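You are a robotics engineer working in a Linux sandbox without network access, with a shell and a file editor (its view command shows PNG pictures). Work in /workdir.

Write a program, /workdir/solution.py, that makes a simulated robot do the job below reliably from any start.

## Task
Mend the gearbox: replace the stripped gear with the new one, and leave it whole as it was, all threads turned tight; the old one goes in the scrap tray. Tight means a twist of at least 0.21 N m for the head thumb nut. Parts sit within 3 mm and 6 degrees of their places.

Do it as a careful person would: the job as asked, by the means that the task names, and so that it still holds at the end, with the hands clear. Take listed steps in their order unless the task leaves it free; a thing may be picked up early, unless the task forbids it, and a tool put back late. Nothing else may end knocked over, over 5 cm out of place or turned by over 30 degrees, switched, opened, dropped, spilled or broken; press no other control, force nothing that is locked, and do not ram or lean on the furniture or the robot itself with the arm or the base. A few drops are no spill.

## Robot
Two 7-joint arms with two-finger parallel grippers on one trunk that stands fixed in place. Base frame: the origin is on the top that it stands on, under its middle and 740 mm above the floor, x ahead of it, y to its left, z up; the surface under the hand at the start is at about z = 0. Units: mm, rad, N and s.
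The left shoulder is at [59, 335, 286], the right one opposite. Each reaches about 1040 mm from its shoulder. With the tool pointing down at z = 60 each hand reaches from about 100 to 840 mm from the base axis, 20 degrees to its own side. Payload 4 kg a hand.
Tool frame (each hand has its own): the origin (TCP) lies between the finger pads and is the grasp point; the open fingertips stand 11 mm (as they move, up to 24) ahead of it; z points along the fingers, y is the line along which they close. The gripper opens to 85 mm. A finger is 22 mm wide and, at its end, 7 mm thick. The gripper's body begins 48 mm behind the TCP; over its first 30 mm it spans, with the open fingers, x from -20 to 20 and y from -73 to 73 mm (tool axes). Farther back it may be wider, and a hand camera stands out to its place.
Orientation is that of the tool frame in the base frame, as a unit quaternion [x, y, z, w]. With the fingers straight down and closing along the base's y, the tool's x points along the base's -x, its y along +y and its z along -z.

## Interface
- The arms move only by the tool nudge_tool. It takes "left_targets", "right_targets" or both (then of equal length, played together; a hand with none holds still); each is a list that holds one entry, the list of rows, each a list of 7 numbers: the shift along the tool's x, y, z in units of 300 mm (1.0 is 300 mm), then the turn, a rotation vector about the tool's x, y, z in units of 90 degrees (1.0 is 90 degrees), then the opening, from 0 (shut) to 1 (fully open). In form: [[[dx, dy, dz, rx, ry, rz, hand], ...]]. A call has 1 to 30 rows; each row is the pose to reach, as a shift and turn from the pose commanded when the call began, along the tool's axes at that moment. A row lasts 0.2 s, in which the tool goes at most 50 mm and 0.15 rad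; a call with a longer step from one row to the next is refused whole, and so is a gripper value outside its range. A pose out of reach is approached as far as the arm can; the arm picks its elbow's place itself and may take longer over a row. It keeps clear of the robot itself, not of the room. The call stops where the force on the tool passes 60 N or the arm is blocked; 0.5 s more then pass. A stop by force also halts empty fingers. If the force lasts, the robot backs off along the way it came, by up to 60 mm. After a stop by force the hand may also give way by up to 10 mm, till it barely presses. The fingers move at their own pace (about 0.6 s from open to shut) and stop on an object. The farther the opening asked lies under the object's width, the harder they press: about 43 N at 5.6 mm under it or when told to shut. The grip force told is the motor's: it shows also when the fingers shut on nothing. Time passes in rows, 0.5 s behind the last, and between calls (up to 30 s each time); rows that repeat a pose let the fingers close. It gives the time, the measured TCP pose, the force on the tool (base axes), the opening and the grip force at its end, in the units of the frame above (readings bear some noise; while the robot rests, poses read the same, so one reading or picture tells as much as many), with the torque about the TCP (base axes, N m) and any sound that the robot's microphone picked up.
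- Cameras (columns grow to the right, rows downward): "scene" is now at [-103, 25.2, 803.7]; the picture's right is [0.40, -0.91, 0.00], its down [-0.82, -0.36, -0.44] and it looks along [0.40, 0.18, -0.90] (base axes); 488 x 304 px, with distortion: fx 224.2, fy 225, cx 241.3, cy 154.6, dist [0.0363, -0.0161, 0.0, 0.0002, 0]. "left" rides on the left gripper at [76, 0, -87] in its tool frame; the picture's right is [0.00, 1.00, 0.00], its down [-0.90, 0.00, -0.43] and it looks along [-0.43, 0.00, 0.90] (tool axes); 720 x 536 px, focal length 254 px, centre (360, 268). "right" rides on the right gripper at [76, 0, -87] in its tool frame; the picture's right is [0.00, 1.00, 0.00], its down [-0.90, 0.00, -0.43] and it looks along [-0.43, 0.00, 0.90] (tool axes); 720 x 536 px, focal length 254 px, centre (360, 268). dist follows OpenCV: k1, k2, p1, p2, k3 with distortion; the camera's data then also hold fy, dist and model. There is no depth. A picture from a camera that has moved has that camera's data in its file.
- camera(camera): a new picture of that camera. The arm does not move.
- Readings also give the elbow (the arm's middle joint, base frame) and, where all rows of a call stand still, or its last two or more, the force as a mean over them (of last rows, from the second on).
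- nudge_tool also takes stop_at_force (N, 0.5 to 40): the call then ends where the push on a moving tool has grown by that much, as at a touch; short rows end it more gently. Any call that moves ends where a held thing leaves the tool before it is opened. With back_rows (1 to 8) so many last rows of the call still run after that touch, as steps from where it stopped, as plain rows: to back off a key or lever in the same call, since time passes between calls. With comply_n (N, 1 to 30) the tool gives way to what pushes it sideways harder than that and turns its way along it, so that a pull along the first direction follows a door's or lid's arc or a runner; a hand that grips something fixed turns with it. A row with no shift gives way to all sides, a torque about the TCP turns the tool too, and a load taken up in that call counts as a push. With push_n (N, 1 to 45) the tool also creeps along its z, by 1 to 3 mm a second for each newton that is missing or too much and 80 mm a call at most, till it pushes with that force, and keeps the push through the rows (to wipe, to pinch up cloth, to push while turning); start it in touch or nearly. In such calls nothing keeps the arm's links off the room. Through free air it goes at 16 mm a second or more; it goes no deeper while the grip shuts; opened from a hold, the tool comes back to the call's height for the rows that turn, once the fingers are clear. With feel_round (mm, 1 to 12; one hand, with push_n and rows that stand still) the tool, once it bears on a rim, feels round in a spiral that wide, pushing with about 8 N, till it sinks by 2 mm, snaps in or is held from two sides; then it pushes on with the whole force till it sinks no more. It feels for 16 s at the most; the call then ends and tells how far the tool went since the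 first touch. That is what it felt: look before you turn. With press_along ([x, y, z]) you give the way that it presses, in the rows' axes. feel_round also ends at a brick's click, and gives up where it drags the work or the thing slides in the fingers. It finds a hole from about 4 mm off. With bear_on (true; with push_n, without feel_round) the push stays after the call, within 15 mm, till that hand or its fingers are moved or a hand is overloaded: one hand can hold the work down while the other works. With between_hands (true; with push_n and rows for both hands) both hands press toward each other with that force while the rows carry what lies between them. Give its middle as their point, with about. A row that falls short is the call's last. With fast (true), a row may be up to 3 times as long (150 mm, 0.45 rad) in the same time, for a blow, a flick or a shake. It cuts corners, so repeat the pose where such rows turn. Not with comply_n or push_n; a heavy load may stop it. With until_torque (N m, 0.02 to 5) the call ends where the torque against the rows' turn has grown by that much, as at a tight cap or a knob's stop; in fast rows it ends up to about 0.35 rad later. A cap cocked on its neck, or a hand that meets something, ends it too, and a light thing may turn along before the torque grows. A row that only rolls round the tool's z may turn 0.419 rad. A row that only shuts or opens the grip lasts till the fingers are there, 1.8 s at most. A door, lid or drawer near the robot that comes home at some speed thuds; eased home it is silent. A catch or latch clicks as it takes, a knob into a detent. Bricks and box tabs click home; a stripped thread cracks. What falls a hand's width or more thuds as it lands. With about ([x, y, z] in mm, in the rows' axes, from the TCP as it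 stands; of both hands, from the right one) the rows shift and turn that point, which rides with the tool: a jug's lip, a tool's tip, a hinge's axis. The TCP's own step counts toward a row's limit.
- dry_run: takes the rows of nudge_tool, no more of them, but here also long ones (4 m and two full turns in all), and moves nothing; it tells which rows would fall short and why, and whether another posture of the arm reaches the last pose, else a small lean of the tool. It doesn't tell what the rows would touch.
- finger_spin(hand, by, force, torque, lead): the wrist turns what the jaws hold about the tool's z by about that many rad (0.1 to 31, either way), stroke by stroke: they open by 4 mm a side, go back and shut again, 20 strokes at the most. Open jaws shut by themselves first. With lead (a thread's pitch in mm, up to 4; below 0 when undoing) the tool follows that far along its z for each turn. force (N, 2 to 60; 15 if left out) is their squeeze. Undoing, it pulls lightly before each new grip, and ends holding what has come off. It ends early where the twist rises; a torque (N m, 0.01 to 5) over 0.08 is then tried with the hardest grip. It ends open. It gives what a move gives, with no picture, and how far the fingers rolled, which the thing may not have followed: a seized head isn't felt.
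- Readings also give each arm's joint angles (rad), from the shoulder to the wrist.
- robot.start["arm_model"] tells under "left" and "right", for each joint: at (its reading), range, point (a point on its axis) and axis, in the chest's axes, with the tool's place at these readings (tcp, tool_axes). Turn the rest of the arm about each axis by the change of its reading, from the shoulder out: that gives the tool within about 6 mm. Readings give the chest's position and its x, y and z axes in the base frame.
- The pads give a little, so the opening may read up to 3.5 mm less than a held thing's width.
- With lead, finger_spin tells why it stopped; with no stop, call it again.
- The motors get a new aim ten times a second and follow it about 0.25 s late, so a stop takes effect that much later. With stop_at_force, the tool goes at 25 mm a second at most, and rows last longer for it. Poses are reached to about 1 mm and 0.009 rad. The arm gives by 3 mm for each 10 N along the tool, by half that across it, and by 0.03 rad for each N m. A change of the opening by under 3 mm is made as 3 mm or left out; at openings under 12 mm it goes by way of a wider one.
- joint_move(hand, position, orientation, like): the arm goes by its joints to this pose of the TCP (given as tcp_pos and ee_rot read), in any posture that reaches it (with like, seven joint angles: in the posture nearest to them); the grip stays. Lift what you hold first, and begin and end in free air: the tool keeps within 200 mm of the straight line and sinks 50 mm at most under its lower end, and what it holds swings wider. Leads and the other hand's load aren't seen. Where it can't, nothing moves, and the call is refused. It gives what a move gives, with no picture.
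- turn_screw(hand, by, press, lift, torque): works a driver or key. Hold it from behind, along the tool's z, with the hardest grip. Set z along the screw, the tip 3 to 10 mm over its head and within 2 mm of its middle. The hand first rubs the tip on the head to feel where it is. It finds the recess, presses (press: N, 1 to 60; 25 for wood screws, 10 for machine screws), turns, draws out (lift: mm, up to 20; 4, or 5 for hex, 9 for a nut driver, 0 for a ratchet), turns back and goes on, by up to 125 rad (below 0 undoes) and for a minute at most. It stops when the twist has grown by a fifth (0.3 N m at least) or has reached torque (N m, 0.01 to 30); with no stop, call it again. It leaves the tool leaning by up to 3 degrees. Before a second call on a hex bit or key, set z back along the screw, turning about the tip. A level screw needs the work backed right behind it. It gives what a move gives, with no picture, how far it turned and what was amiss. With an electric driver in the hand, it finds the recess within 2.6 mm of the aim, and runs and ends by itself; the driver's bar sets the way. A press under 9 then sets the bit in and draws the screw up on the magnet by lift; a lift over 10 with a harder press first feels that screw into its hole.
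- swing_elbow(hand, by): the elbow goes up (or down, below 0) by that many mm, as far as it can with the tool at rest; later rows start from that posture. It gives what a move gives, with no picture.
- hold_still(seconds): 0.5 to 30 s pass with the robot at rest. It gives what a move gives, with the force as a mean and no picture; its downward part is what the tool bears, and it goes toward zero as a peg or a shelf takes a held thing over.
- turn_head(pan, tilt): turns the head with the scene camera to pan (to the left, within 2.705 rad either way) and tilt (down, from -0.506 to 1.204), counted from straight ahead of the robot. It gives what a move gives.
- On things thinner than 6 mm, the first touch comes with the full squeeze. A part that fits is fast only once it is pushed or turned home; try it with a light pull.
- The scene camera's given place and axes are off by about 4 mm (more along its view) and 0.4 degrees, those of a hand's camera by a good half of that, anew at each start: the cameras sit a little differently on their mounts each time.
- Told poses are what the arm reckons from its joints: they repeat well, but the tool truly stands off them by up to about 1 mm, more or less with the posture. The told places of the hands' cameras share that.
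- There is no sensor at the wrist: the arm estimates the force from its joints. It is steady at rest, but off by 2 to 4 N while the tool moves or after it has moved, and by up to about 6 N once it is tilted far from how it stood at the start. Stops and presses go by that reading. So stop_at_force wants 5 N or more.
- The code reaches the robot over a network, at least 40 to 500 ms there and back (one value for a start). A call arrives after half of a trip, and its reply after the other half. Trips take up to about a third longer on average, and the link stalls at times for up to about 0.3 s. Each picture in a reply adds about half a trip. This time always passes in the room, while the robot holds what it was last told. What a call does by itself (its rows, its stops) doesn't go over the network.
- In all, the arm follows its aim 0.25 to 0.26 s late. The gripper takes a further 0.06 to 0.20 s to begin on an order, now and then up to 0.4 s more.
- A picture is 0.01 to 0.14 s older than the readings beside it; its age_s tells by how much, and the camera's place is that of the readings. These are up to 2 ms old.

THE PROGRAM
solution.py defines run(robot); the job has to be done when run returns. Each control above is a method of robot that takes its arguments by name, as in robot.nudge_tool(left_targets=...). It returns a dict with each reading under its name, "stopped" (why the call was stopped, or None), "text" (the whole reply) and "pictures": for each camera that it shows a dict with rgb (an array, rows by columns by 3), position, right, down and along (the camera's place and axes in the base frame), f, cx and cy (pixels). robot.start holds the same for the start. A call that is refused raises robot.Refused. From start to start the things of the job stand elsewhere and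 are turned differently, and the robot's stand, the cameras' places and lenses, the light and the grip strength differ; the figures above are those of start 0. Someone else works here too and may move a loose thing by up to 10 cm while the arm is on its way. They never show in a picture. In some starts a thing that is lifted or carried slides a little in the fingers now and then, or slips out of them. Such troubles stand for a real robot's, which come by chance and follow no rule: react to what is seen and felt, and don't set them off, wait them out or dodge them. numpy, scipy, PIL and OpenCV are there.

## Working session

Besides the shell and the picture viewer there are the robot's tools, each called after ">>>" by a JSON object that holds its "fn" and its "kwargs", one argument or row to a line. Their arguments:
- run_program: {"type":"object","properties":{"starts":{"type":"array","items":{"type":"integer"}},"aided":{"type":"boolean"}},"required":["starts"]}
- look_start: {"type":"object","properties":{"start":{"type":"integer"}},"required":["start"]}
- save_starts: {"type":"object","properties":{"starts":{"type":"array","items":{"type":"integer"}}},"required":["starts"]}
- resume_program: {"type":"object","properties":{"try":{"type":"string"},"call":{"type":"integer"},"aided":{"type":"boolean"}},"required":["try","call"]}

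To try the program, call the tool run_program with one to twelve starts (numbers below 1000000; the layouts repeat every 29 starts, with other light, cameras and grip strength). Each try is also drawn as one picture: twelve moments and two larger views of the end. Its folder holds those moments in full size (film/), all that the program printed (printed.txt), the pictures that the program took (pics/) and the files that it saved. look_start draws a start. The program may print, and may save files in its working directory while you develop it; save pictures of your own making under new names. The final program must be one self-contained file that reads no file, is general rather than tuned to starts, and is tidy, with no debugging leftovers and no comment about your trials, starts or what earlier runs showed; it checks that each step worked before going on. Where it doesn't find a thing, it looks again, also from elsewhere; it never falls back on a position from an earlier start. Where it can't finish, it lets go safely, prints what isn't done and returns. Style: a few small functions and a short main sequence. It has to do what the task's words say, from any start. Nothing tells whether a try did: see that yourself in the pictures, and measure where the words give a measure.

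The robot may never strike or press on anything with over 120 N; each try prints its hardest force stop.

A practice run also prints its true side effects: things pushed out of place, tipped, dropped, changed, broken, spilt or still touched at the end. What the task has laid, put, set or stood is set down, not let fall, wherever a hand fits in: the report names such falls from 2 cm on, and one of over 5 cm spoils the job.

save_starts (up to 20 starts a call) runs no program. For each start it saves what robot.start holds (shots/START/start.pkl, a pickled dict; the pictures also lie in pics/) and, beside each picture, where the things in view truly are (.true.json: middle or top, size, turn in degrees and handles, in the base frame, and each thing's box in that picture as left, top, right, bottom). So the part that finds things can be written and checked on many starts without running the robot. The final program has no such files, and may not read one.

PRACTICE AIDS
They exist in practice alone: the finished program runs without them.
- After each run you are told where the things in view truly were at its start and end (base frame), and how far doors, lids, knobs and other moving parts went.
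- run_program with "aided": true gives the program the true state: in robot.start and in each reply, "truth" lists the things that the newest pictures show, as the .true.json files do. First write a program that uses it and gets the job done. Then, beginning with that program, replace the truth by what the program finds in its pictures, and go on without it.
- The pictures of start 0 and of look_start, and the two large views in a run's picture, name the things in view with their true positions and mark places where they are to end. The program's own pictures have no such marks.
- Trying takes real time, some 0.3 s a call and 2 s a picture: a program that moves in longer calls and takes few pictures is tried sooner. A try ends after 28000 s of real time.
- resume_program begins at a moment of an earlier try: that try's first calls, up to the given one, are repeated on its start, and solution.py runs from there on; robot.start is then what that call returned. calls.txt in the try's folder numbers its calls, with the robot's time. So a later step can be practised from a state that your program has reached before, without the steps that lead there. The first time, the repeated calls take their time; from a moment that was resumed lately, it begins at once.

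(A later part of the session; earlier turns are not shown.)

>>> {"fn": "run_program", "kwargs": {
  "starts": [29,30,34,39,45,53,54,57,31,35],
  "aided": true
}}

```text
start 29: the program ran to its end; ended at 836 s after 316 calls; force stops 0; side effects: none; picture: runs/022_start29/film.png
truly, at the start (base frame, mm): new gear middle [142.0, -9.0, 12.0], turned 178.0 degrees; bearing block middle [315.0, -90.0, 62.0], turned -90.0 degrees; swash plate middle [310.0, -90.0, 91.0], turned -90.0 degrees; rotor head middle [315.0, -90.0, 115.0], turned -90.0 degrees; head thumb nut middle [315.0, -90.0, 136.0], turned -90.0 degrees; stripped gear middle [315.0, -90.0, 44.0], turned -90.0 degrees; scrap tray top [265.0, 282.0, 4.0], turned 164.0 degrees; leaflet middle [548.0, -24.0, 133.0], turned -90.0 degrees; blue tool box lid middle [623.0, -445.0, 270.0], turned to -0.0 degrees (shut 0.0, open 100.0); tail rotor middle [620.0, 125.0, 541.0], turned to -0.0 degrees (shut 0.0, open 360.0); scrap tray middle [265.0, 282.0, 13.0], turned 164.0 degrees; blue tool box middle [631.0, -448.0, 115.0], turned 65.0 degrees; folded orange t-shirt middle [320.0, -473.0, 31.0], turned -89.0 degrees; folded orange t-shirt middle [328.0, -468.0, 10.0], turned -91.0 degrees
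truly, at the end (base frame, mm): new gear middle [315.0, -90.0, 44.0], turned -92.0 degrees; bearing block middle [315.0, -90.0, 62.0], turned -90.0 degrees; swash plate middle [310.0, -90.0, 91.0], turned -90.0 degrees; rotor head middle [315.0, -90.0, 115.0], turned -90.0 degrees; head thumb nut middle [315.0, -90.0, 136.0], turned -51.0 degrees; stripped gear middle [262.0, 285.0, 16.0], turned -135.0 degrees; scrap tray top [265.0, 282.0, 4.0], turned 164.0 degrees; scrap tray middle [265.0, 282.0, 13.0], turned 164.0 degrees; blue tool box lid middle [623.0, -445.0, 270.0], turned to -0.0 degrees (shut 0.0, open 100.0); folded orange t-shirt middle [320.0, -473.0, 31.0], turned -89.0 degrees; leaflet middle [548.0, -24.0, 133.0], turned -90.0 degrees; folded orange t-shirt middle [328.0, -468.0, 10.0], turned -91.0 degrees; blue tool box middle [631.0, -448.0, 115.0], turned 65.0 degrees
truly, parts that move: blue tool box lid turns from 0 (shut) to 100 (open) degrees: -0 at the start, -0 to -0 on the way, -0 at the end; tail rotor turns from 0 (shut) to 360 (open) degrees: -0 at the start, -0 to -0 on the way, -0 at the end
254 Setback: no pose of the hand is clear and in reach
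436 Setback: the stripped gear slipped out of the fingers
836 The gearbox is mended.

start 30: the program ran to its end; ended at 788 s after 300 calls; force stops 0; side effects: none; picture: runs/022_start30/film.png
truly, at the start (base frame, mm): new gear middle [116.0, 78.0, 12.0], turned -72.0 degrees; bearing block middle [265.0, -140.0, 62.0], turned -90.0 degrees; swash plate middle [260.0, -140.0, 91.0], turned -90.0 degrees; rotor head middle [265.0, -140.0, 115.0], turned -90.0 degrees; head thumb nut middle [265.0, -140.0, 136.0], turned -90.0 degrees; stripped gear middle [265.0, -140.0, 44.0], turned -90.0 degrees; scrap tray top [221.0, 270.0, 4.0], turned -95.0 degrees; tail rotor middle [570.0, 75.0, 541.0], turned to -0.0 degrees (shut 0.0, open 360.0); leaflet middle [503.0, -84.0, 133.0], turned -82.0 degrees; scrap tray middle [221.0, 270.0, 13.0], turned -95.0 degrees; blue tool box lid middle [573.0, -495.0, 270.0], turned to -0.0 degrees (shut 0.0, open 100.0)
truly, at the end (base frame, mm): new gear middle [265.0, -140.0, 44.0], turned 48.0 degrees; bearing block middle [265.0, -140.0, 62.0], turned -90.0 degrees; swash plate middle [260.0, -140.0, 91.0], turned -91.0 degrees; rotor head middle [265.0, -140.0, 115.0], turned -91.0 degrees; head thumb nut middle [265.0, -140.0, 136.0], turned -85.0 degrees; stripped gear middle [222.0, 269.0, 16.0], turned -150.0 degrees; scrap tray top [221.0, 270.0, 4.0], turned -95.0 degrees; blue tool box lid middle [573.0, -495.0, 270.0], turned to -0.0 degrees (shut 0.0, open 100.0); scrap tray middle [221.0, 270.0, 13.0], turned -95.0 degrees; folded orange t-shirt middle [270.0, -523.0, 31.0], turned -89.0 degrees; blue tool box middle [581.0, -498.0, 115.0], turned 65.0 degrees; folded orange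 t-shirt middle [279.0, -518.0, 10.0], turned -91.0 degrees; leaflet middle [503.0, -84.0, 133.0], turned -82.0 degrees
truly, parts that move: tail rotor turns from 0 (shut) to 360 (open) degrees: -0 at the start, -0 to -0 on the way, -0 at the end; blue tool box lid turns from 0 (shut) to 100 (open) degrees: -0 at the start, -0 to -0 on the way, -0 at the end
257 Setback: no pose of the hand is clear and in reach
788 The gearbox is mended.

start 34: the program ran to its end; ended at 873 s after 305 calls; force stops 0; side effects: none; picture: runs/022_start34/film.png
truly, at the start (base frame, mm): new gear middle [158.0, 120.0, 12.0], turned -50.0 degrees; bearing block middle [265.0, -90.0, 62.0], turned -90.0 degrees; swash plate middle [260.0, -90.0, 91.0], turned -90.0 degrees; rotor head middle [265.0, -90.0, 115.0], turned -90.0 degrees; head thumb nut middle [265.0, -90.0, 136.0], turned -90.0 degrees; stripped gear middle [265.0, -90.0, 44.0], turned -90.0 degrees; scrap tray top [241.0, 279.0, 4.0], turned -95.0 degrees; tail rotor middle [570.0, 124.0, 541.0], turned to -0.0 degrees (shut 0.0, open 360.0); leaflet middle [492.0, -9.0, 133.0], turned -91.0 degrees; blue tool box lid middle [573.0, -445.0, 270.0], turned to -0.0 degrees (shut 0.0, open 100.0); scrap tray middle [241.0, 279.0, 13.0], turned -95.0 degrees
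truly, at the end (base frame, mm): new gear middle [265.0, -90.0, 44.0], turned 56.0 degrees; bearing block middle [265.0, -90.0, 62.0], turned -90.0 degrees; swash plate middle [260.0, -90.0, 91.0], turned -90.0 degrees; rotor head middle [265.0, -91.0, 115.0], turned -90.0 degrees; head thumb nut middle [265.0, -90.0, 136.0], turned -86.0 degrees; stripped gear middle [241.0, 280.0, 16.0], turned -135.0 degrees; scrap tray top [241.0, 279.0, 4.0], turned -95.0 degrees; blue tool box lid middle [573.0, -445.0, 270.0], turned to -0.0 degrees (shut 0.0, open 100.0); scrap tray middle [241.0, 279.0, 13.0], turned -95.0 degrees; tail rotor middle [570.0, 124.0, 541.0], turned to -0.0 degrees (shut 0.0, open 360.0); leaflet middle [492.0, -9.0, 133.0], turned -91.0 degrees; folded orange t-shirt middle [270.0, -473.0, 31.0], turned -89.0 degrees; blue tool box middle [581.0, -448.0, 115.0], turned 65.0 degrees; folded orange t-shirt middle [278.0, -468.0, 10.0], turned -91.0 degrees
truly, parts that move: tail rotor turns from 0 (shut) to 360 (open) degrees: -0 at the start, -0 to -0 on the way, -0 at the end; blue tool box lid turns from 0 (shut) to 100 (open) degrees: -0 at the start, -0 to -0 on the way, -0 at the end
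257 Setback: no pose of the hand is clear and in reach
872 The gearbox is mended.

start 39: the program ran to its end; ended at 815 s after 299 calls; force stops 0; side effects: none; picture: runs/022_start39/film.png
truly, at the start (base frame, mm): new gear middle [245.0, 86.0, 12.0], turned 96.0 degrees; bearing block middle [315.0, -90.0, 62.0], turned -90.0 degrees; swash plate middle [310.0, -90.0, 91.0], turned -90.0 degrees; rotor head middle [315.0, -90.0, 115.0], turned -90.0 degrees; head thumb nut middle [315.0, -90.0, 136.0], turned -90.0 degrees; stripped gear middle [315.0, -90.0, 44.0], turned -90.0 degrees; scrap tray top [299.0, 307.0, 4.0], turned 41.0 degrees; tail rotor middle [620.0, 124.0, 541.0], turned to -0.0 degrees (shut 0.0, open 360.0); leaflet middle [530.0, -13.0, 133.0], turned -84.0 degrees; scrap tray middle [299.0, 307.0, 13.0], turned 41.0 degrees; blue tool box lid middle [623.0, -445.0, 270.0], turned to -0.0 degrees (shut 0.0, open 100.0)
truly, at the end (base frame, mm): new gear middle [315.0, -90.0, 44.0], turned 171.0 degrees; bearing block middle [315.0, -91.0, 62.0], turned -90.0 degrees; swash plate middle [310.0, -90.0, 91.0], turned -89.0 degrees; rotor head middle [315.0, -90.0, 115.0], turned -90.0 degrees; head thumb nut middle [315.0, -90.0, 136.0], turned -52.0 degrees; stripped gear middle [301.0, 309.0, 16.0], turned -135.0 degrees; scrap tray top [299.0, 307.0, 4.0], turned 41.0 degrees; blue tool box lid middle [623.0, -445.0, 270.0], turned to -0.0 degrees (shut 0.0, open 100.0); scrap tray middle [299.0, 307.0, 13.0], turned 41.0 degrees; tail rotor middle [620.0, 124.0, 541.0], turned to -0.0 degrees (shut 0.0, open 360.0); folded orange t-shirt middle [320.0, -473.0, 31.0], turned -89.0 degrees; leaflet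 middle [530.0, -13.0, 133.0], turned -84.0 degrees; folded orange t-shirt middle [328.0, -468.0, 10.0], turned -91.0 degrees; blue tool box middle [631.0, -448.0, 115.0], turned 65.0 degrees
truly, parts that move: tail rotor turns from 0 (shut) to 360 (open) degrees: -0 at the start, -0 to -0 on the way, -0 at the end; blue tool box lid turns from 0 (shut) to 100 (open) degrees: -0 at the start, -0 to -0 on the way, -0 at the end
262 Setback: no pose of the hand is clear and in reach
815 The gearbox is mended.

start 45: the program ran to its end; ended at 801 s after 305 calls; force stops 0; side effects: none; picture: runs/022_start45/film.png
truly, at the start (base frame, mm): new gear middle [116.0, 214.0, 12.0], turned -145.0 degrees; bearing block middle [265.0, -140.0, 62.0], turned -90.0 degrees; swash plate middle [260.0, -140.0, 91.0], turned -90.0 degrees; rotor head middle [265.0, -140.0, 115.0], turned -90.0 degrees; head thumb nut middle [265.0, -140.0, 136.0], turned -90.0 degrees; stripped gear middle [265.0, -140.0, 44.0], turned -90.0 degrees; scrap tray top [167.0, 49.0, 4.0], turned -165.0 degrees; blue tool box lid middle [573.0, -495.0, 270.0], turned to -0.0 degrees (shut 0.0, open 100.0); leaflet middle [519.0, -25.0, 133.0], turned -97.0 degrees; blue tool box middle [581.0, -498.0, 115.0], turned 65.0 degrees
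truly, at the end (base frame, mm): new gear middle [265.0, -140.0, 44.0], turned -55.0 degrees; bearing block middle [266.0, -140.0, 62.0], turned -90.0 degrees; swash plate middle [260.0, -140.0, 91.0], turned -90.0 degrees; rotor head middle [266.0, -140.0, 115.0], turned -90.0 degrees; head thumb nut middle [265.0, -140.0, 136.0], turned -83.0 degrees; stripped gear middle [167.0, 52.0, 16.0], turned 165.0 degrees; scrap tray top [166.0, 49.0, 4.0], turned -165.0 degrees; blue tool box lid middle [573.0, -495.0, 270.0], turned to -0.0 degrees (shut 0.0, open 100.0); scrap tray middle [166.0, 49.0, 13.0], turned -165.0 degrees; leaflet middle [519.0, -25.0, 133.0], turned -97.0 degrees; folded orange t-shirt middle [270.0, -523.0, 31.0], turned -89.0 degrees; blue tool box middle [581.0, -498.0, 115.0], turned 65.0 degrees; folded orange t-shirt middle [279.0, -518.0, 10.0], turned -91.0 degrees
truly, parts that move: blue tool box lid turns from 0 (shut) to 100 (open) degrees: -0 at the start, -0 to -0 on the way, -0 at the end
253 Setback: no pose of the hand is clear and in reach
801 The gearbox is mended.

start 53: the program ran to its end; ended at 877 s after 302 calls; force stops 0; side effects: none; picture: runs/022_start53/film.png
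truly, at the start (base frame, mm): new gear middle [396.0, 221.0, 12.0], turned -137.0 degrees; bearing block middle [315.0, -90.0, 62.0], turned -90.0 degrees; swash plate middle [310.0, -90.0, 91.0], turned -90.0 degrees; rotor head middle [315.0, -90.0, 115.0], turned -90.0 degrees; head thumb nut middle [315.0, -90.0, 136.0], turned -90.0 degrees; stripped gear middle [315.0, -90.0, 44.0], turned -90.0 degrees; scrap tray top [219.0, 294.0, 4.0], turned -102.0 degrees; leaflet middle [585.0, 52.0, 133.0], turned -92.0 degrees; scrap tray middle [219.0, 294.0, 13.0], turned -102.0 degrees
truly, at the end (base frame, mm): new gear middle [315.0, -90.0, 44.0], turned -112.0 degrees; bearing block middle [315.0, -90.0, 62.0], turned -90.0 degrees; swash plate middle [310.0, -90.0, 91.0], turned -90.0 degrees; rotor head middle [315.0, -90.0, 115.0], turned -90.0 degrees; head thumb nut middle [315.0, -90.0, 136.0], turned -50.0 degrees; stripped gear middle [222.0, 295.0, 16.0], turned -135.0 degrees; scrap tray top [219.0, 294.0, 4.0], turned -102.0 degrees; blue tool box lid middle [623.0, -445.0, 270.0], turned to -0.0 degrees (shut 0.0, open 100.0); scrap tray middle [219.0, 294.0, 13.0], turned -102.0 degrees; folded orange t-shirt middle [320.0, -473.0, 31.0], turned -89.0 degrees; leaflet middle [585.0, 52.0, 133.0], turned -92.0 degrees; folded orange t-shirt middle [328.0, -468.0, 10.0], turned -91.0 degrees; blue tool box middle [631.0, -448.0, 115.0], turned 65.0 degrees
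truly, parts that move: blue tool box lid turns from 0 (shut) to 100 (open) degrees: -0 at the start, -0 to -0 on the way, -0 at the end
269 Setback: no pose of the hand is clear and in reach
876 The gearbox is mended.

start 54: the program ran to its end; ended at 866 s after 300 calls; force stops 0; side effects: none; picture: runs/022_start54/film.png
truly, at the start (base frame, mm): new gear middle [213.0, 75.0, 12.0], turned 130.0 degrees; bearing block middle [265.0, -90.0, 62.0], turned -90.0 degrees; swash plate middle [260.0, -90.0, 91.0], turned -90.0 degrees; rotor head middle [265.0, -90.0, 115.0], turned -90.0 degrees; head thumb nut middle [265.0, -90.0, 136.0], turned -90.0 degrees; stripped gear middle [265.0, -90.0, 44.0], turned -90.0 degrees; scrap tray top [288.0, 347.0, 4.0], turned -92.0 degrees; tail rotor middle [570.0, 124.0, 541.0], turned to -0.0 degrees (shut 0.0, open 360.0); leaflet middle [502.0, -23.0, 133.0], turned -81.0 degrees; scrap tray middle [288.0, 347.0, 13.0], turned -92.0 degrees; blue tool box lid middle [573.0, -445.0, 270.0], turned to -0.0 degrees (shut 0.0, open 100.0)
truly, at the end (base frame, mm): new gear middle [265.0, -89.0, 44.0], turned -140.0 degrees; bearing block middle [265.0, -90.0, 62.0], turned -90.0 degrees; swash plate middle [260.0, -91.0, 91.0], turned -90.0 degrees; rotor head middle [265.0, -90.0, 115.0], turned -90.0 degrees; head thumb nut middle [265.0, -90.0, 136.0], turned -88.0 degrees; stripped gear middle [290.0, 347.0, 16.0], turned -120.0 degrees; scrap tray top [288.0, 347.0, 4.0], turned -92.0 degrees; blue tool box lid middle [573.0, -445.0, 270.0], turned to -0.0 degrees (shut 0.0, open 100.0); scrap tray middle [288.0, 347.0, 13.0], turned -92.0 degrees; tail rotor middle [570.0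, 124.0, 541.0], turned to -0.0 degrees (shut 0.0, open 360.0); leaflet middle [502.0, -23.0, 133.0], turned -81.0 degrees; folded orange t-shirt middle [270.0, -473.0, 31.0], turned -89.0 degrees; blue tool box middle [581.0, -448.0, 115.0], turned 65.0 degrees; folded orange t-shirt middle [278.0, -468.0, 10.0], turned -91.0 degrees
truly, parts that move: tail rotor turns from 0 (shut) to 360 (open) degrees: -0 at the start, -0 to -0 on the way, -0 at the end; blue tool box lid turns from 0 (shut) to 100 (open) degrees: -0 at the start, -0 to -0 on the way, -0 at the end
259 Setback: no pose of the hand is clear and in reach
866 The gearbox is mended.

start 57: the program ran to its end; ended at 842 s after 301 calls; force stops 0; side effects: none; picture: runs/022_start57/film.png
truly, at the start (base frame, mm): new gear middle [293.0, 164.0, 12.0], turned 117.0 degrees; bearing block middle [315.0, -90.0, 62.0], turned -90.0 degrees; swash plate middle [310.0, -90.0, 91.0], turned -90.0 degrees; rotor head middle [315.0, -90.0, 115.0], turned -90.0 degrees; head thumb nut middle [315.0, -90.0, 136.0], turned -90.0 degrees; stripped gear middle [315.0, -90.0, 44.0], turned -90.0 degrees; scrap tray top [347.0, 352.0, 4.0], turned -86.0 degrees; leaflet middle [516.0, 8.0, 133.0], turned -82.0 degrees; tail rotor middle [620.0, 125.0, 541.0], turned to -0.0 degrees (shut 0.0, open 360.0); blue tool box lid middle [623.0, -445.0, 270.0], turned to -0.0 degrees (shut 0.0, open 100.0); scrap tray middle [347.0, 352.0, 13.0], turned -86.0 degrees; blue tool box middle [631.0, -448.0, 115.0], turned 65.0 degrees
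truly, at the end (base frame, mm): new gear middle [315.0, -90.0, 44.0], turned -167.0 degrees; bearing block middle [316.0, -90.0, 62.0], turned -90.0 degrees; swash plate middle [310.0, -89.0, 91.0], turned -90.0 degrees; rotor head middle [315.0, -90.0, 115.0], turned -90.0 degrees; head thumb nut middle [315.0, -90.0, 136.0], turned -60.0 degrees; stripped gear middle [348.0, 352.0, 16.0], turned -120.0 degrees; scrap tray top [347.0, 352.0, 4.0], turned -86.0 degrees; blue tool box lid middle [623.0, -445.0, 270.0], turned to -0.0 degrees (shut 0.0, open 100.0); scrap tray middle [347.0, 352.0, 13.0], turned -86.0 degrees; leaflet middle [516.0, 8.0, 133.0], turned -82.0 degrees; folded orange t-shirt middle [320.0, -473.0, 31.0], turned -89.0 degrees; tail rotor middle [620.0, 125.0, 541.0], turned to -0.0 degrees (shut 0.0, open 360.0); folded orange t-shirt middle [328.0, -468.0, 10.0], turned -91.0 degrees; blue tool box middle [631.0, -448.0, 115.0], turned 65.0 degrees
truly, parts that move: tail rotor turns from 0 (shut) to 360 (open) degrees: -0 at the start, -0 to -0 on the way, -0 at the end; blue tool box lid turns from 0 (shut) to 100 (open) degrees: -0 at the start, -0 to -0 on the way, -0 at the end
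262 Setback: no pose of the hand is clear and in reach
842 The gearbox is mended.

start 31: the program ran to its end; ended at 802 s after 304 calls; force stops 0; side effects: none; picture: runs/022_start31/film.png
truly, at the start (base frame, mm): new gear middle [193.0, 65.0, 12.0], turned 178.0 degrees; bearing block middle [315.0, -90.0, 62.0], turned -90.0 degrees; swash plate middle [310.0, -90.0, 91.0], turned -90.0 degrees; rotor head middle [315.0, -90.0, 115.0], turned -90.0 degrees; head thumb nut middle [315.0, -90.0, 136.0], turned -90.0 degrees; stripped gear middle [315.0, -90.0, 44.0], turned -90.0 degrees; scrap tray top [253.0, 325.0, 4.0], turned -127.0 degrees; leaflet middle [516.0, 22.0, 133.0], turned -77.0 degrees; blue tool box lid middle [623.0, -445.0, 270.0], turned to -0.0 degrees (shut 0.0, open 100.0); scrap tray middle [253.0, 325.0, 13.0], turned -127.0 degrees
truly, at the end (base frame, mm): new gear middle [315.0, -90.0, 44.0], turned -92.0 degrees; bearing block middle [315.0, -90.0, 62.0], turned -90.0 degrees; swash plate middle [309.0, -90.0, 91.0], turned -90.0 degrees; rotor head middle [316.0, -90.0, 115.0], turned -90.0 degrees; head thumb nut middle [315.0, -90.0, 136.0], turned -62.0 degrees; stripped gear middle [255.0, 325.0, 16.0], turned -135.0 degrees; scrap tray top [253.0, 325.0, 4.0], turned -127.0 degrees; blue tool box lid middle [623.0, -445.0, 270.0], turned to -0.0 degrees (shut 0.0, open 100.0); scrap tray middle [253.0, 325.0, 13.0], turned -127.0 degrees; leaflet middle [516.0, 22.0, 133.0], turned -77.0 degrees; folded orange t-shirt middle [320.0, -473.0, 31.0], turned -89.0 degrees; folded orange t-shirt middle [328.0, -468.0, 10.0], turned -91.0 degrees; blue tool box middle [631.0, -448.0,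 115.0], turned 65.0 degrees
truly, parts that move: blue tool box lid turns from 0 (shut) to 100 (open) degrees: -0 at the start, -0 to -0 on the way, -0 at the end
252 Setback: no pose of the hand is clear and in reach
802 The gearbox is mended.

start 35: the program ran to its end; ended at 791 s after 303 calls; force stops 0; side effects: none; picture: runs/022_start35/film.png
truly, at the start (base frame, mm): new gear middle [172.0, 34.0, 12.0], turned -131.0 degrees; bearing block middle [315.0, -140.0, 62.0], turned -90.0 degrees; swash plate middle [310.0, -140.0, 91.0], turned -90.0 degrees; rotor head middle [315.0, -140.0, 115.0], turned -90.0 degrees; head thumb nut middle [315.0, -140.0, 136.0], turned -90.0 degrees; stripped gear middle [315.0, -140.0, 44.0], turned -90.0 degrees; scrap tray top [288.0, 285.0, 4.0], turned -73.0 degrees; leaflet middle [556.0, -65.0, 133.0], turned -81.0 degrees; blue tool box lid middle [623.0, -495.0, 270.0], turned to -0.0 degrees (shut 0.0, open 100.0); scrap tray middle [288.0, 285.0, 13.0], turned -73.0 degrees; blue tool box middle [631.0, -498.0, 115.0], turned 65.0 degrees
truly, at the end (base frame, mm): new gear middle [315.0, -141.0, 44.0], turned -41.0 degrees; bearing block middle [315.0, -141.0, 62.0], turned -90.0 degrees; swash plate middle [310.0, -141.0, 91.0], turned -90.0 degrees; rotor head middle [315.0, -141.0, 115.0], turned -90.0 degrees; head thumb nut middle [315.0, -140.0, 136.0], turned -69.0 degrees; stripped gear middle [287.0, 284.0, 16.0], turned -135.0 degrees; scrap tray top [288.0, 285.0, 4.0], turned -73.0 degrees; blue tool box lid middle [623.0, -495.0, 270.0], turned to -0.0 degrees (shut 0.0, open 100.0); scrap tray middle [288.0, 285.0, 13.0], turned -73.0 degrees; folded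 orange t-shirt middle [320.0, -523.0, 31.0], turned -89.0 degrees; folded orange t-shirt middle [328.0, -518.0, 10.0], turned -91.0 degrees; blue tool box middle [631.0, -498.0, 115.0], turned 65.0 degrees; leaflet middle [556.0, -65.0, 133.0], turned -81.0 degrees
truly, parts that move: blue tool box lid turns from 0 (shut) to 100 (open) degrees: -0 at the start, -0 to -0 on the way, -0 at the end
256 Setback: no pose of the hand is clear and in reach
791 The gearbox is mended.
```

```bash
cd /workdir && cp src/*.py old/ && awk '$1>228 && $1<275' runs/022_start35/verbose.txt | grep -v "settle\|track" | cut -c1-200 | head -20; grep -c . runs/022_start35/calls.txt; grep -n dry_run runs/022_start35/calls.txt | sed -n '2,4p;40,44p'; awk '$1>425 && $1<470' runs/022_start29/verbose.txt | grep -v "settle" | cut -c1-170 | head -30
```

```text
 255.6       . l [ 314.8 -140.2  168.2] h-41 p1 w32.0 F [0.1, 0.0, 0.5] q [ 1.6  0.8  1.   1.4 -0.7  1.2 -3. ] ['fingers rolled: -12.566', 'strokes: 5', 'stopped: it has come off its thread and is sti
 255.6 LAY_ASIDE thumb nut
 255.6 TAKE thumb nut
 255.6 Setback: no pose of the hand is clear and in reach
 255.6 LET_GO
 255.6 LAY_ASIDE thumb nut
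 255.6 TAKE thumb nut
 255.6 LOWER thumb nut
 265.3       . l [ 315.4 -140.5  163.2] h-41 p1 w32.0 F [0.3, -2.0, 1.3] q [ 1.6  0.8  1.   1.4 -0.7  1.2 -3. ] ['stopped in row 4 (left hand): the force on the tool changed by as much as was asked; t
 265.3    lower -> 137.5
 266.5       . l [ 315.4 -140.5  163.1] h-41 p1 w48.0 F [0.4, -2.0, 1.0] q [ 1.6  0.8  1.   1.4 -0.7  1.2 -3. ] 
 268.4       . l [ 314.9 -140.   300.2] h-41 p1 w48.0 F [0.4, -0.7, 0.0] q [ 1.6  0.7  1.1  1.2 -0.6  1.6 -3.1] 
303
26:26 255.7 s dry_run
27:27 255.8 s dry_run
28:28 255.9 s dry_run
64:64 259.8 s dry_run
65:65 259.9 s dry_run
66:66 260.0 s dry_run
67:67 260.1 s dry_run
68:68 260.2 s dry_run
 429.5       . l [314.6 -83.7  96.9] h90 p30 w43.1 F [-3.5, -2.4, 1.2] q [ 0.4  0.6 -0.6  2.1 -0.4  0.1  1.2] 
 429.5     track #18 0.75 [315.  -89.5  30.4] y-89.8 t0
 429.5    see stripped gear True [315.1 -90.1  32. ] y-89.8 t0 true [315.0, -90.0, 44.0] -90.0 tilt 0 ERR [ 0.1 -0.1 -0.5] -0.0
 430.8       . l [314.6 -83.7  96.8] h90 p30 w43.1 F [-2.1, -2.3, 1.7] q [ 0.4  0.6 -0.6  2.1 -0.4  0.1  1.2] 
 433.1       . l [315.1 -83.6  67.3] h90 p30 w43.1 F [-2.9, -2.6, 1.2] q [ 0.4  0.7 -0.6  2.1 -0.4  0.   1.2] 
 434.2       . l [315.2 -83.6  67.5] h90 p30 w27.9 F [-2.2, -2.0, 1.8] q [ 0.4  0.7 -0.6  2.1 -0.4  0.   1.2] 
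 436.5       . l [315.6 -83.5  93.2] h90 p30 w9.9 F [-3.8, -2.0, 1.6] q [ 0.4  0.6 -0.6  2.1 -0.4  0.1  1.1] ['stopped in row 8 (left hand): the held thing left the tool;
 436.5 Setback: the stripped gear slipped out of the fingers
 436.5 LET_GO
 437.6       . l [315.6 -83.5  93.2] h90 p30 w25.5 F [-4.1, -1.9, 1.7] q [ 0.4  0.6 -0.6  2.1 -0.4  0.1  1.1] 
 440.3       . l [316.  -83.5 300.9] h90 p30 w25.5 F [-2.2, -2.1, 0.9] q [ 0.4  0.2 -0.5  1.8 -0.3  0.8  0.9] 
 444.4       . l [290.2 199.8 330.2] h70 p28 w25.5 F [-3.8, -2.4, 1.9] q [-0.1 -0.  -0.   1.9 -0.5  1.4  2.1] 
 444.4 SCRAP stripped gear
 444.4 TAKE stripped gear
 444.4 SEARCH stripped gear
 449.3       . l [314.8 -89.9 220.4] h90 p30 w25.5 F [-3.0, -1.9, 2.9] q [ 0.6  0.3 -0.3  1.9 -0.5  0.5  1.1] 
 449.3     track #19 0.92 [314.7 -90.2  33.8] y-89.8 t0
 449.3     track #19 0.17 [309.  -87.4  30. ] y-89.8 t0
 449.3     track #19 0.17 [367.3 -87.5  65. ] y85.2 t180
 449.3    see stripped gear True [315.1 -90.1  32. ] y-89.8 t0 true [315.0, -90.0, 44.0] -89.0 tilt 0 ERR [ 0.1 -0.1 -0.5] -0.0
 451.9       . l [314.8 -89.7 220.3] h90 p30 w44.9 F [-3.2, -1.7, 2.8] q [ 0.6  0.3 -0.3  1.9 -0.5  0.5  1.1] 
 455.0       . l [314.9 -83.6  97.8] h90 p30 w44.9 F [-2.7, -1.5, 1.3] q [ 0.4  0.6 -0.5  2.1 -0.6  0.1  1.3] 
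 455.0     track #20 0.77 [314.9 -89.5  30.3] y-89.8 t0
 455.0    see stripped gear True [315.1 -90.1  32. ] y-89.8 t0 true [315.0, -90.0, 44.0] -89.0 tilt 0 ERR [ 0.1 -0.1 -0.5] -0.0
 456.4       . l [314.9 -83.6  97.8] h90 p30 w44.9 F [-2.5, -1.7, 1.1] q [ 0.4  0.6 -0.5  2.1 -0.6  0.1  1.3] 
 458.7       . l [314.8 -84.1  67.7] h90 p30 w44.9 F [-2.6, -2.1, 0.8] q [ 0.4  0.7 -0.6  2.1 -0.6  0.   1.4] 
 459.8       . l [315.  -84.2  67.6] h90 p30 w27.9 F [-1.1, -0.8, 2.0] q [ 0.4  0.7 -0.6  2.1 -0.6  0.   1.4] 
 464.9       . l [314.9 -84.2 154.5] h90 p30 w27.9 F [-2.3, -2.7, -0.1] q [ 0.5  0.5 -0.4  2.1 -0.6  0.3  1.3] 
 467.2       . l [314.7 -83.5 186.5] h90 p30 w27.9 F [-4.3, -2.3, 0.5] q [ 0.5  0.4 -0.4  2.  -0.5  0.4  1.2] 
```

```bash
cd /workdir; ls; wc -l src/*.py; cat src/a_head.py src/b_models.py
```

```text
a.txt
b.txt
build.sh
dev
l.png
m.png
old
pics
runs
shots
solution.py
src
start0
tab.py
   75 src/a_head.py
  129 src/b_models.py
   48 src/c2_map.py
  199 src/c_vision.py
  185 src/d_hand.py
  358 src/e_bench.py
  994 total
"""Replace the stripped gear of the gearbox, working with the left hand and its camera.

Units are mm, N and degrees unless a name says otherwise. A pose is a 4 x 4 matrix in the
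base frame; the frame of a part has its origin in the middle of its foot and z along its bore.
"""
import itertools
import math
from contextlib import suppress
from dataclasses import dataclass

import cv2
import numpy as np
from scipy.ndimage import maximum_filter1d
from scipy.optimize import least_squares
from scipy.spatial.transform import Rotation


# ---------------------------------------------------------------- poses

def shift(x=0.0, y=0.0, z=0.0):
    pose = np.eye(4)
    pose[:3, 3] = x, y, z
    return pose


def turn(x=0.0, y=0.0, z=0.0):
    """Rotation by a rotation vector in degrees."""
    pose = np.eye(4)
    pose[:3, :3] = cv2.Rodrigues(np.radians([x, y, z]))[0]
    return pose


def apply(pose, points):
    return points @ pose[:3, :3].T + pose[:3, 3]


def inverse(pose):
    return np.linalg.inv(pose)


def rotvec(pose):
    return Rotation.from_matrix(pose[:3, :3]).as_rotvec(degrees=True)


def yaw_of(pose):
    return math.degrees(math.atan2(pose[1, 0], pose[0, 0]))


def tilt_of(pose):
    return math.degrees(math.acos(np.clip(pose[2, 2], -1, 1)))


def nudged(pose, by):
    """Shift a pose and turn it about its own origin, both along the base axes."""
    return shift(*(pose[:3, 3] + by[:3])) @ turn(*by[3:]) @ shift(*-pose[:3, 3]) @ pose


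def change(start, goal):
    """The nudge that takes one pose to another."""
    return np.r_[goal[:3, 3] - start[:3, 3], rotvec(goal @ inverse(start))]


def at_height(pose, z):
    return shift(z=z - pose[2, 3]) @ pose


def wrap(angle, period=360):
    return (angle + period / 2) % period - period / 2


def apart(a, b):
    """Horizontal distance between two poses."""
    return float(np.linalg.norm(a[:2, 3] - b[:2, 3]))


# ---------------------------------------------------------------- shapes

# Each colour's log(R, G, B) less the table's, and weights on these that rise by about 1 into it.
COLOURS = {
    'background': ((-9.0, -9.0, -9.0), (0.0, 0.0, 0.0)),
    'hole': ((-9.0, -9.0, -9.0), (-0.2, -0.2, -0.2)),
    'steel': ((-0.4, -0.4, -0.4), (0.2, 0.2, 0.2)),
    'black': ((-1.7, -1.7, -1.7), (-0.4, -0.4, -0.4)),
    'red': ((-0.1, -1.4, -1.5), (0.8, -0.4, -0.4)),
    'green': ((-1.0, -0.3, -0.8), (-1.0, 1.6, -0.6)),
    'blue': ((-1.7, -1.1, -0.5), (-0.8, 0.0, 0.8)),
    'brass': ((-0.3, -0.5, -1.2), (0.0, 1.2, -1.2)),
    'tan': ((-0.25, -0.35, -0.65), (-0.4, 3.5, -3.1)),
}
TINTS, WEIGHTS = np.array(list(COLOURS.values())).transpose(1, 0, 2)
BACKGROUND, HOLE, STEEL = range(3)


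def prism(colour, corners, z0, z1, at=np.eye(4)):
    """A convex solid: its colour and its vertices."""
    return colour, apply(at, np.array([(x, y, z) for z in (z0, z1) for x, y in corners], float))


def box(colour, x, y, z0, z1, at=np.eye(4)):
    return prism(colour, [(-x, -y), (x, -y), (x, y), (-x, y)], z0, z1, at)


def disc(colour, radius, z0, z1, at=np.eye(4)):
    angles = np.linspace(0, 2 * math.pi, 36, endpoint=False)
    return prism(colour, radius * np.c_[np.cos(angles), np.sin(angles)], z0, z1, at)


def rod(colour, radius, start, end, height, yaw):
    """A level cylinder that points away from the bore."""
    return disc(colour, radius, start, end, turn(z=yaw) @ shift(z=height) @ turn(y=90))


def faces(colour, radius, height, at=np.eye(4)):
    """A round mark on both ends of a part."""
    return [disc(colour, radius, z, z, at) for z in (0, height)]


def gear_shape(colour):
    return [disc(colour, 40.7, 0, 9), disc('steel', 14, 22, 23), *faces('hole', 5.3, 23)]


def block_shape():
    corners = [(i * x, j * y) for x, y in ((64, 9), (58, 15)) for i in (1, -1) for j in (1, -1)]
    return [prism('red', corners, 0, 12), *faces('steel', 11.7, 12)]


def swash_shape():
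    pins = [rod('steel', *size, 5, yaw) for size in ((1.5, 24, 29), (2.6, 29, 34)) for yaw in (30, 150, 270)]
    return [disc('blue', 23.8, 0, 9.5), disc('steel', 14.2, 17, 18), *faces('hole', 5.3, 18), *pins]


def rotor_shape():
    solids = [disc('black', 15, 0, 30)]
    for yaw in (0, 180):
        fork = turn(z=yaw) @ shift(x=55)
        solids += [rod('steel', 6, 15, 22, 20, yaw), rod('black', 8, 22, 43, 20, yaw),
                   box('black', 12, 8, 12, 15, fork), box('black', 12, 8.1, 25, 27.5, fork)]
    return solids


def placed(shape, pose):
    return [(colour, apply(pose, vertices)) for colour, vertices in shape]


def cloud(shape, spacing=5.0):
    """Points that fill the bounding box of each solid."""
    grids = [np.meshgrid(*(np.linspace(low, high, 2 + int((high - low) / spacing))
                           for low, high in zip(vertices.min(0), vertices.max(0)))) for _, vertices in shape]
    return np.concatenate([np.stack(grid, -1).reshape(-1, 3) for grid in grids])


@dataclass(eq=False)
class Thing:
    """Something to be found; a part of the gearbox also tells where it sits and how it is taken."""
    name: str
    shape: list
    period: int                     # turn after which it looks the same; 0 if it is round
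    seat: float = 0.0               # height of its foot in the gearbox
    width: float = 0.0              # between the jaws
    lip: float = 0.0                # the fingertips stay this far above its foot
    pitch: float = 30.0             # lean of the hand, for the mast to pass the palm
    play: float = 20.0              # seen this near to its seat, it can be nowhere else
    tumbles: tuple = ()             # poses other than upright in which it can lie
    pose: np.ndarray = None
    lost: bool = True


def overturned(height):
    return shift(z=height) @ turn(x=180)


def sideways(radius, height):
    return shift(z=radius) @ turn(x=90) @ shift(z=-height / 2)


def make_gear(name, colour):
    return Thing(name, gear_shape(colour), 0, 32, 28, 10, tumbles=(overturned(23),))


def make_stack():
    """What sits on the mast above the gear, from the bottom up."""
    collar = [disc('brass', 10.9, 0, 14), *faces('hole', 5.3, 14)]
    nut = [disc('background', 15.8, 0, 13), *faces('steel', 15.6, 13), *faces('hole', 3.05, 13)]
    return [Thing('bearing block', block_shape(), 180, 56, 30, 1.5, play=7, tumbles=(sideways(15, 12),)),
            Thing('shaft collar', collar, 0, 68, 22, 1.5, tumbles=(sideways(11, 14),)),
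            Thing('swash plate', swash_shape(), 120, 82, 28, 11, tumbles=(overturned(18),)),
            Thing('rotor head', rotor_shape(), 180, 100, 30, 7, tumbles=(sideways(15, 30), overturned(30))),
            Thing('thumb nut', nut, 0, 130, 31, 2.5, pitch=0, tumbles=(sideways(16, 13),))]


PIN_TOP = 70
MAST_SHOULDER = 129
MAST_TOP = 142
THREAD_START = 136
THREAD_TURNS = 6
TRAY_FLOOR = 4
PLATE = [box('black', 80, 65, 0, 6), disc('brass', 7, 32, 42, shift(y=49))]
FRAME = [*PLATE, box('steel', 61, 44, 6, 30, shift(y=12)), disc('steel', 5, 30, MAST_TOP),
         *(disc('steel', radius, 30, top, shift(x)) for x in (-52, 52) for radius, top in ((6, 56), (2.5, PIN_TOP)))]
TRAY = [box('red', 65, 65, 0, 26)]
TRAY_WALLS = [box('red', 65, 65, 0, TRAY_FLOOR),
              *(box('red', 2.5, 65, 0, 26, turn(z=yaw) @ shift(62.5)) for yaw in range(0, 360, 90))]
```

```bash
cd /workdir; cat src/d_hand.py src/c2_map.py
```

```text
# ---------------------------------------------------------------- hand

class Setback(Exception):
    """A step did not work out and may be tried again."""


def tool(yaw, pitch=0.0):
    """Fingers down; with pitch the wrist leans toward yaw and the camera comes over the fingertips."""
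    return turn(z=yaw) @ turn(y=180 + pitch)


def heading_of(pose):
    return wrap(yaw_of(pose) + 180)


def tip_ahead(opening):
    """How far the fingertips stand ahead of the TCP."""
    return 53 * math.sqrt(1 - (opening / 114 - 0.079) ** 2) - 28.8


def pinch(yaw, pitch, width, lip):
    """The tool's pose for taking an upright thing at the origin, fingertips at the height lip."""
    side = 1 if pitch >= 0 else -1
    inset = side * (4.5 if pitch else 11)
    return turn(z=yaw) @ shift(inset, 0, lip) @ tool(0, pitch) @ shift(11 * side, 0, -tip_ahead(width))


def jaws(opening):
    """Fingers and palm in the tool's frame."""
    tip, solids = tip_ahead(opening), [box('black', 19, 64, -80, -50)]
    for side in (1, -1):
        solids += [box('black', 11, 3.8, tip - 38, tip, shift(y=side * (opening / 2 + 3.6))),
                   box('black', 14, 14, -60, tip - 33, shift(y=side * (opening / 2 + 15)))]
    return solids


SPARE = 16.0    # the jaws open this much wider than a part
HAND_LENGTH = 310.0     # from the wrist to the TCP
WRIST = [box('black', 38, 38, -300, -85), box('black', 30, 22, -115, -75, shift(68))]


def steps(start, goal, length):
    """Poses along the straight way from start to goal, each short enough for a row."""
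    way = change(start, goal)
    count = max(1, math.ceil(np.linalg.norm(way[:3]) / length), math.ceil(np.linalg.norm(way[3:]) / 8))
    return [nudged(start, way * k / count) for k in range(1, count + 1)]


class Hand:
    """One arm; pose is where it is told to be, measured where it reads."""

    def __init__(self, robot, side):
        self.robot, self.side = robot, side
        self.held = self.offset = None
        self.read(robot.start)
        self.pose, self.opening = self.measured, 85.0
        self.camera = inverse(self.measured) @ camera_pose(robot.start['pictures'][side])
        self.mount = np.eye(4)
        self.shoulder = np.array(robot.start['arm_model'][side]['point'][1][:2])

    def read(self, reply):
        self.text = reply['text']
        self.width = reply[self.side + '_gripper_width']
        self.joints = reply[self.side + '_joint angles']
        rotation = Rotation.from_quat(reply[self.side + '_ee_rot']).as_rotvec(degrees=True)
        self.measure(shift(*reply[self.side + '_tcp_pos']) @ turn(*rotation))
        return reply

    def measure(self, pose):
        self.measured = pose
        if self.held:
            self.held.pose = pose @ self.offset

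    def look(self):
        picture = self.robot.camera(camera=self.side)['pictures'][self.side]
        self.measure(camera_pose(picture) @ inverse(self.camera))
        return View(picture, self.mount, placed(jaws(self.width), self.measured))

    def call(self, control, **arguments):
        """Use a control that moves the arm by itself."""
        try:
            reply = self.read(getattr(self.robot, control)(hand=self.side, **arguments))
        except self.robot.Refused as refusal:
            raise Setback(f'{control} was refused: {refusal}')
        self.pose = self.measured
        return reply

    def spin(self, until, **how):
        """Turn a nut stroke by stroke until the reply tells of the end; the turns made, or None."""
        turns = 0.0
        for _ in range(8):
            turns += abs(self.call('finger_spin', **how)['fingers rolled']) / math.tau
            if until in self.text:
                return turns
            if turns > THREAD_TURNS + 2:
                break
        return None

    def rows(self, path):
        moves = [inverse(self.pose) @ pose for pose in path]
        rows = [np.r_[move[:3, 3] / 300, rotvec(move) / 90, self.opening / 85].tolist() for move in moves]
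        return {self.side + '_targets': [rows]}

    def follow(self, path, **options):
        """Play the poses as rows; True if a touch ended the way."""
        for first in range(0, len(path), 22):
            part, width = path[first:first + 22], self.width
            reply = self.read(self.robot.nudge_tool(**self.rows(part), **options))
            if self.held and self.opening == 0 and self.width < width - 4:
                self.held.lost, name, self.held = True, self.held.name, None
                self.pose = self.measured if reply['stopped'] else part[-1]
                raise Setback(f'the {name} slipped out of the fingers')
            if 'changed by as much' in self.text:
                way = part[-1][:3, 3] - self.pose[:3, 3]
                self.pose = shift(*way * (way @ (self.measured - self.pose)[:3, 3]) / (way @ way)) @ self.pose
                return True
            if reply['stopped'] or 'out of reach' in self.text:
                self.pose = self.measured
                raise Setback(reply['stopped'] or 'a pose was out of reach')
            self.pose = nudged(part[-1], 0.25 * change(part[-1], self.measured))
        return False

    def move(self, goal, length=25.0, **options):
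        return self.follow(steps(self.pose, goal, length), **options)

    def feel(self, rise, force):
        """Go straight up or down until the force has grown by so much; True at a touch."""
        return self.move(shift(z=rise) @ self.pose, 4.0, stop_at_force=force)

    def grip(self, opening):
        self.opening = min(85.0, opening)
        self.follow([self.pose])

    def hold(self, part):
        self.held, self.offset, self.opening = part, inverse(self.measured) @ part.pose, 0

    def release(self):
        self.held = None
        self.grip(self.width + SPARE)

    def carrying(self, place, heading):
        """The tool's pose that has the held part upright at a place."""
        grasp = inverse(self.offset)
        return shift(*place) @ turn(z=heading - heading_of(grasp)) @ grasp

    def stance(self, pose):
        """Bearing and distance of the wrist from the shoulder, and the heading counted from that bearing."""
        x, y = (pose @ shift(z=-HAND_LENGTH))[:2, 3] - self.shoulder
        bearing = math.degrees(math.atan2(y, x))
        return np.array([bearing, math.hypot(x, y), 171 + wrap(heading_of(pose) - bearing - 171)])

    def strain(self, pose):
        """How near a pose brings the elbow and the last joint to their ends."""
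        _, distance, roll = self.stance(pose)
        return max(0, 400 - distance, distance - 680) + 4 * max(0, 30 - roll, roll - 290)

    def way(self, goal):
        """Poses from here to a goal; the wrist keeps off the shoulder and rolls within its range."""
        def frame(bearing, distance, roll):
            return shift(*self.shoulder) @ turn(z=bearing) @ shift(distance) @ turn(z=roll)

        start, end = self.stance(self.pose), self.stance(goal)
        roll = 171 - math.degrees(self.joints[4] + self.joints[6])
        start[2] = roll + wrap(start[2] - roll)
        first, last = inverse(frame(*start)) @ self.pose, inverse(frame(*end)) @ goal
        count = max(len(steps(self.pose, goal, 20)), math.ceil(abs(end[2] - start[2]) / 8))
        shares = np.linspace(0, 1, count + 1)
        stances = start + np.outer(shares, end - start)
        stances[:, 1] = 1 / ((1 - shares) / start[1] + shares / end[1])
        return [frame(*stance) @ nudged(first, share * change(first, last)) for share, stance in zip(shares, stances)]

    def reaches(self, path):
        return 'short' not in self.robot.dry_run(**self.rows(path[::-1 - len(path) // 29][::-1]))['text']

    def rest_at(self, pose, posture):
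        """Go by the joints to a pose in free air."""
        self.call('joint_move', position=pose[:3, 3].tolist(), like=posture,
                  orientation=Rotation.from_matrix(pose[:3, :3]).as_quat().tolist())

    def bulk(self, opening=None):
        """Points that fill the hand and what it holds, in the tool's frame."""
        points = np.r_[cloud(jaws(opening or self.width), 4), cloud(WRIST, 10)]
        return np.r_[points, apply(self.offset, cloud(self.held.shape))] if self.held else points


# ---------------------------------------------------------------- height map

CELL = 2.0
GRID = np.stack(np.meshgrid(np.arange(-100, 700, CELL), np.arange(-600, 600, CELL), [0.0]), -1)[:, :, 0]


def cells(points):
    return (points[..., :2] - GRID[0, 0, :2]) / CELL


def relief(shape):
    """The height of the solids over each cell."""
    heights = np.zeros(GRID.shape[:2], np.float32)
    for _, vertices in sorted(shape, key=lambda solid: solid[1][:, 2].max()):
        fill(heights, cells(vertices), vertices[:, 2].max())
    return heights


def brush(radius):
    return cv2.getStructuringElement(cv2.MORPH_ELLIPSE, (2 * round(radius / CELL) + 1,) * 2)


def sunk(heights, points):
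    """How far the deepest of the points lies under the heights."""
    return float((lookup(heights, cells(points)) - points[:, 2]).max())


def bare_table(view, known):
    """The cells that a picture shows as one stretch of smooth, pale table, known things aside."""
    view.hide(known)
    pixels, smooth = view.project(GRID), cv2.GaussianBlur(view.log, (0, 0), 0.8)
    seen = lookup(view.hidden, pixels) == 0
    tint = lookup(smooth, pixels)
    flat = seen & (lookup(np.hypot(*np.gradient(smooth.mean(2))), pixels) < 0.022)
    pale = flat & (tint.mean(2) > np.percentile(tint[flat].mean(1), 90) - 0.5)
    bare = pale & (np.ptp(tint - np.median(tint[pale], 0), axis=2) < 0.1)
    _, patches = cv2.connectedComponents(cv2.morphologyEx(bare.astype(np.uint8), cv2.MORPH_OPEN, brush(12)))
    return patches == np.bincount(patches.ravel())[1:].argmax() + 1


def clutter_heights(views, known):
    """Whatever is neither table nor known is taken to rise steeply from its edge."""
    free = np.any([bare_table(view, known) for view in views], 0) | (cv2.dilate(relief(known), brush(10)) > 0)
    free = cv2.morphologyEx(free.astype(np.uint8), cv2.MORPH_CLOSE, brush(15))
    depth = CELL * cv2.distanceTransform(1 - free, cv2.DIST_L2, 5)
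    return np.where(free, 0, np.minimum(15 + 1.4 * depth, 200)).astype(np.float32)
```

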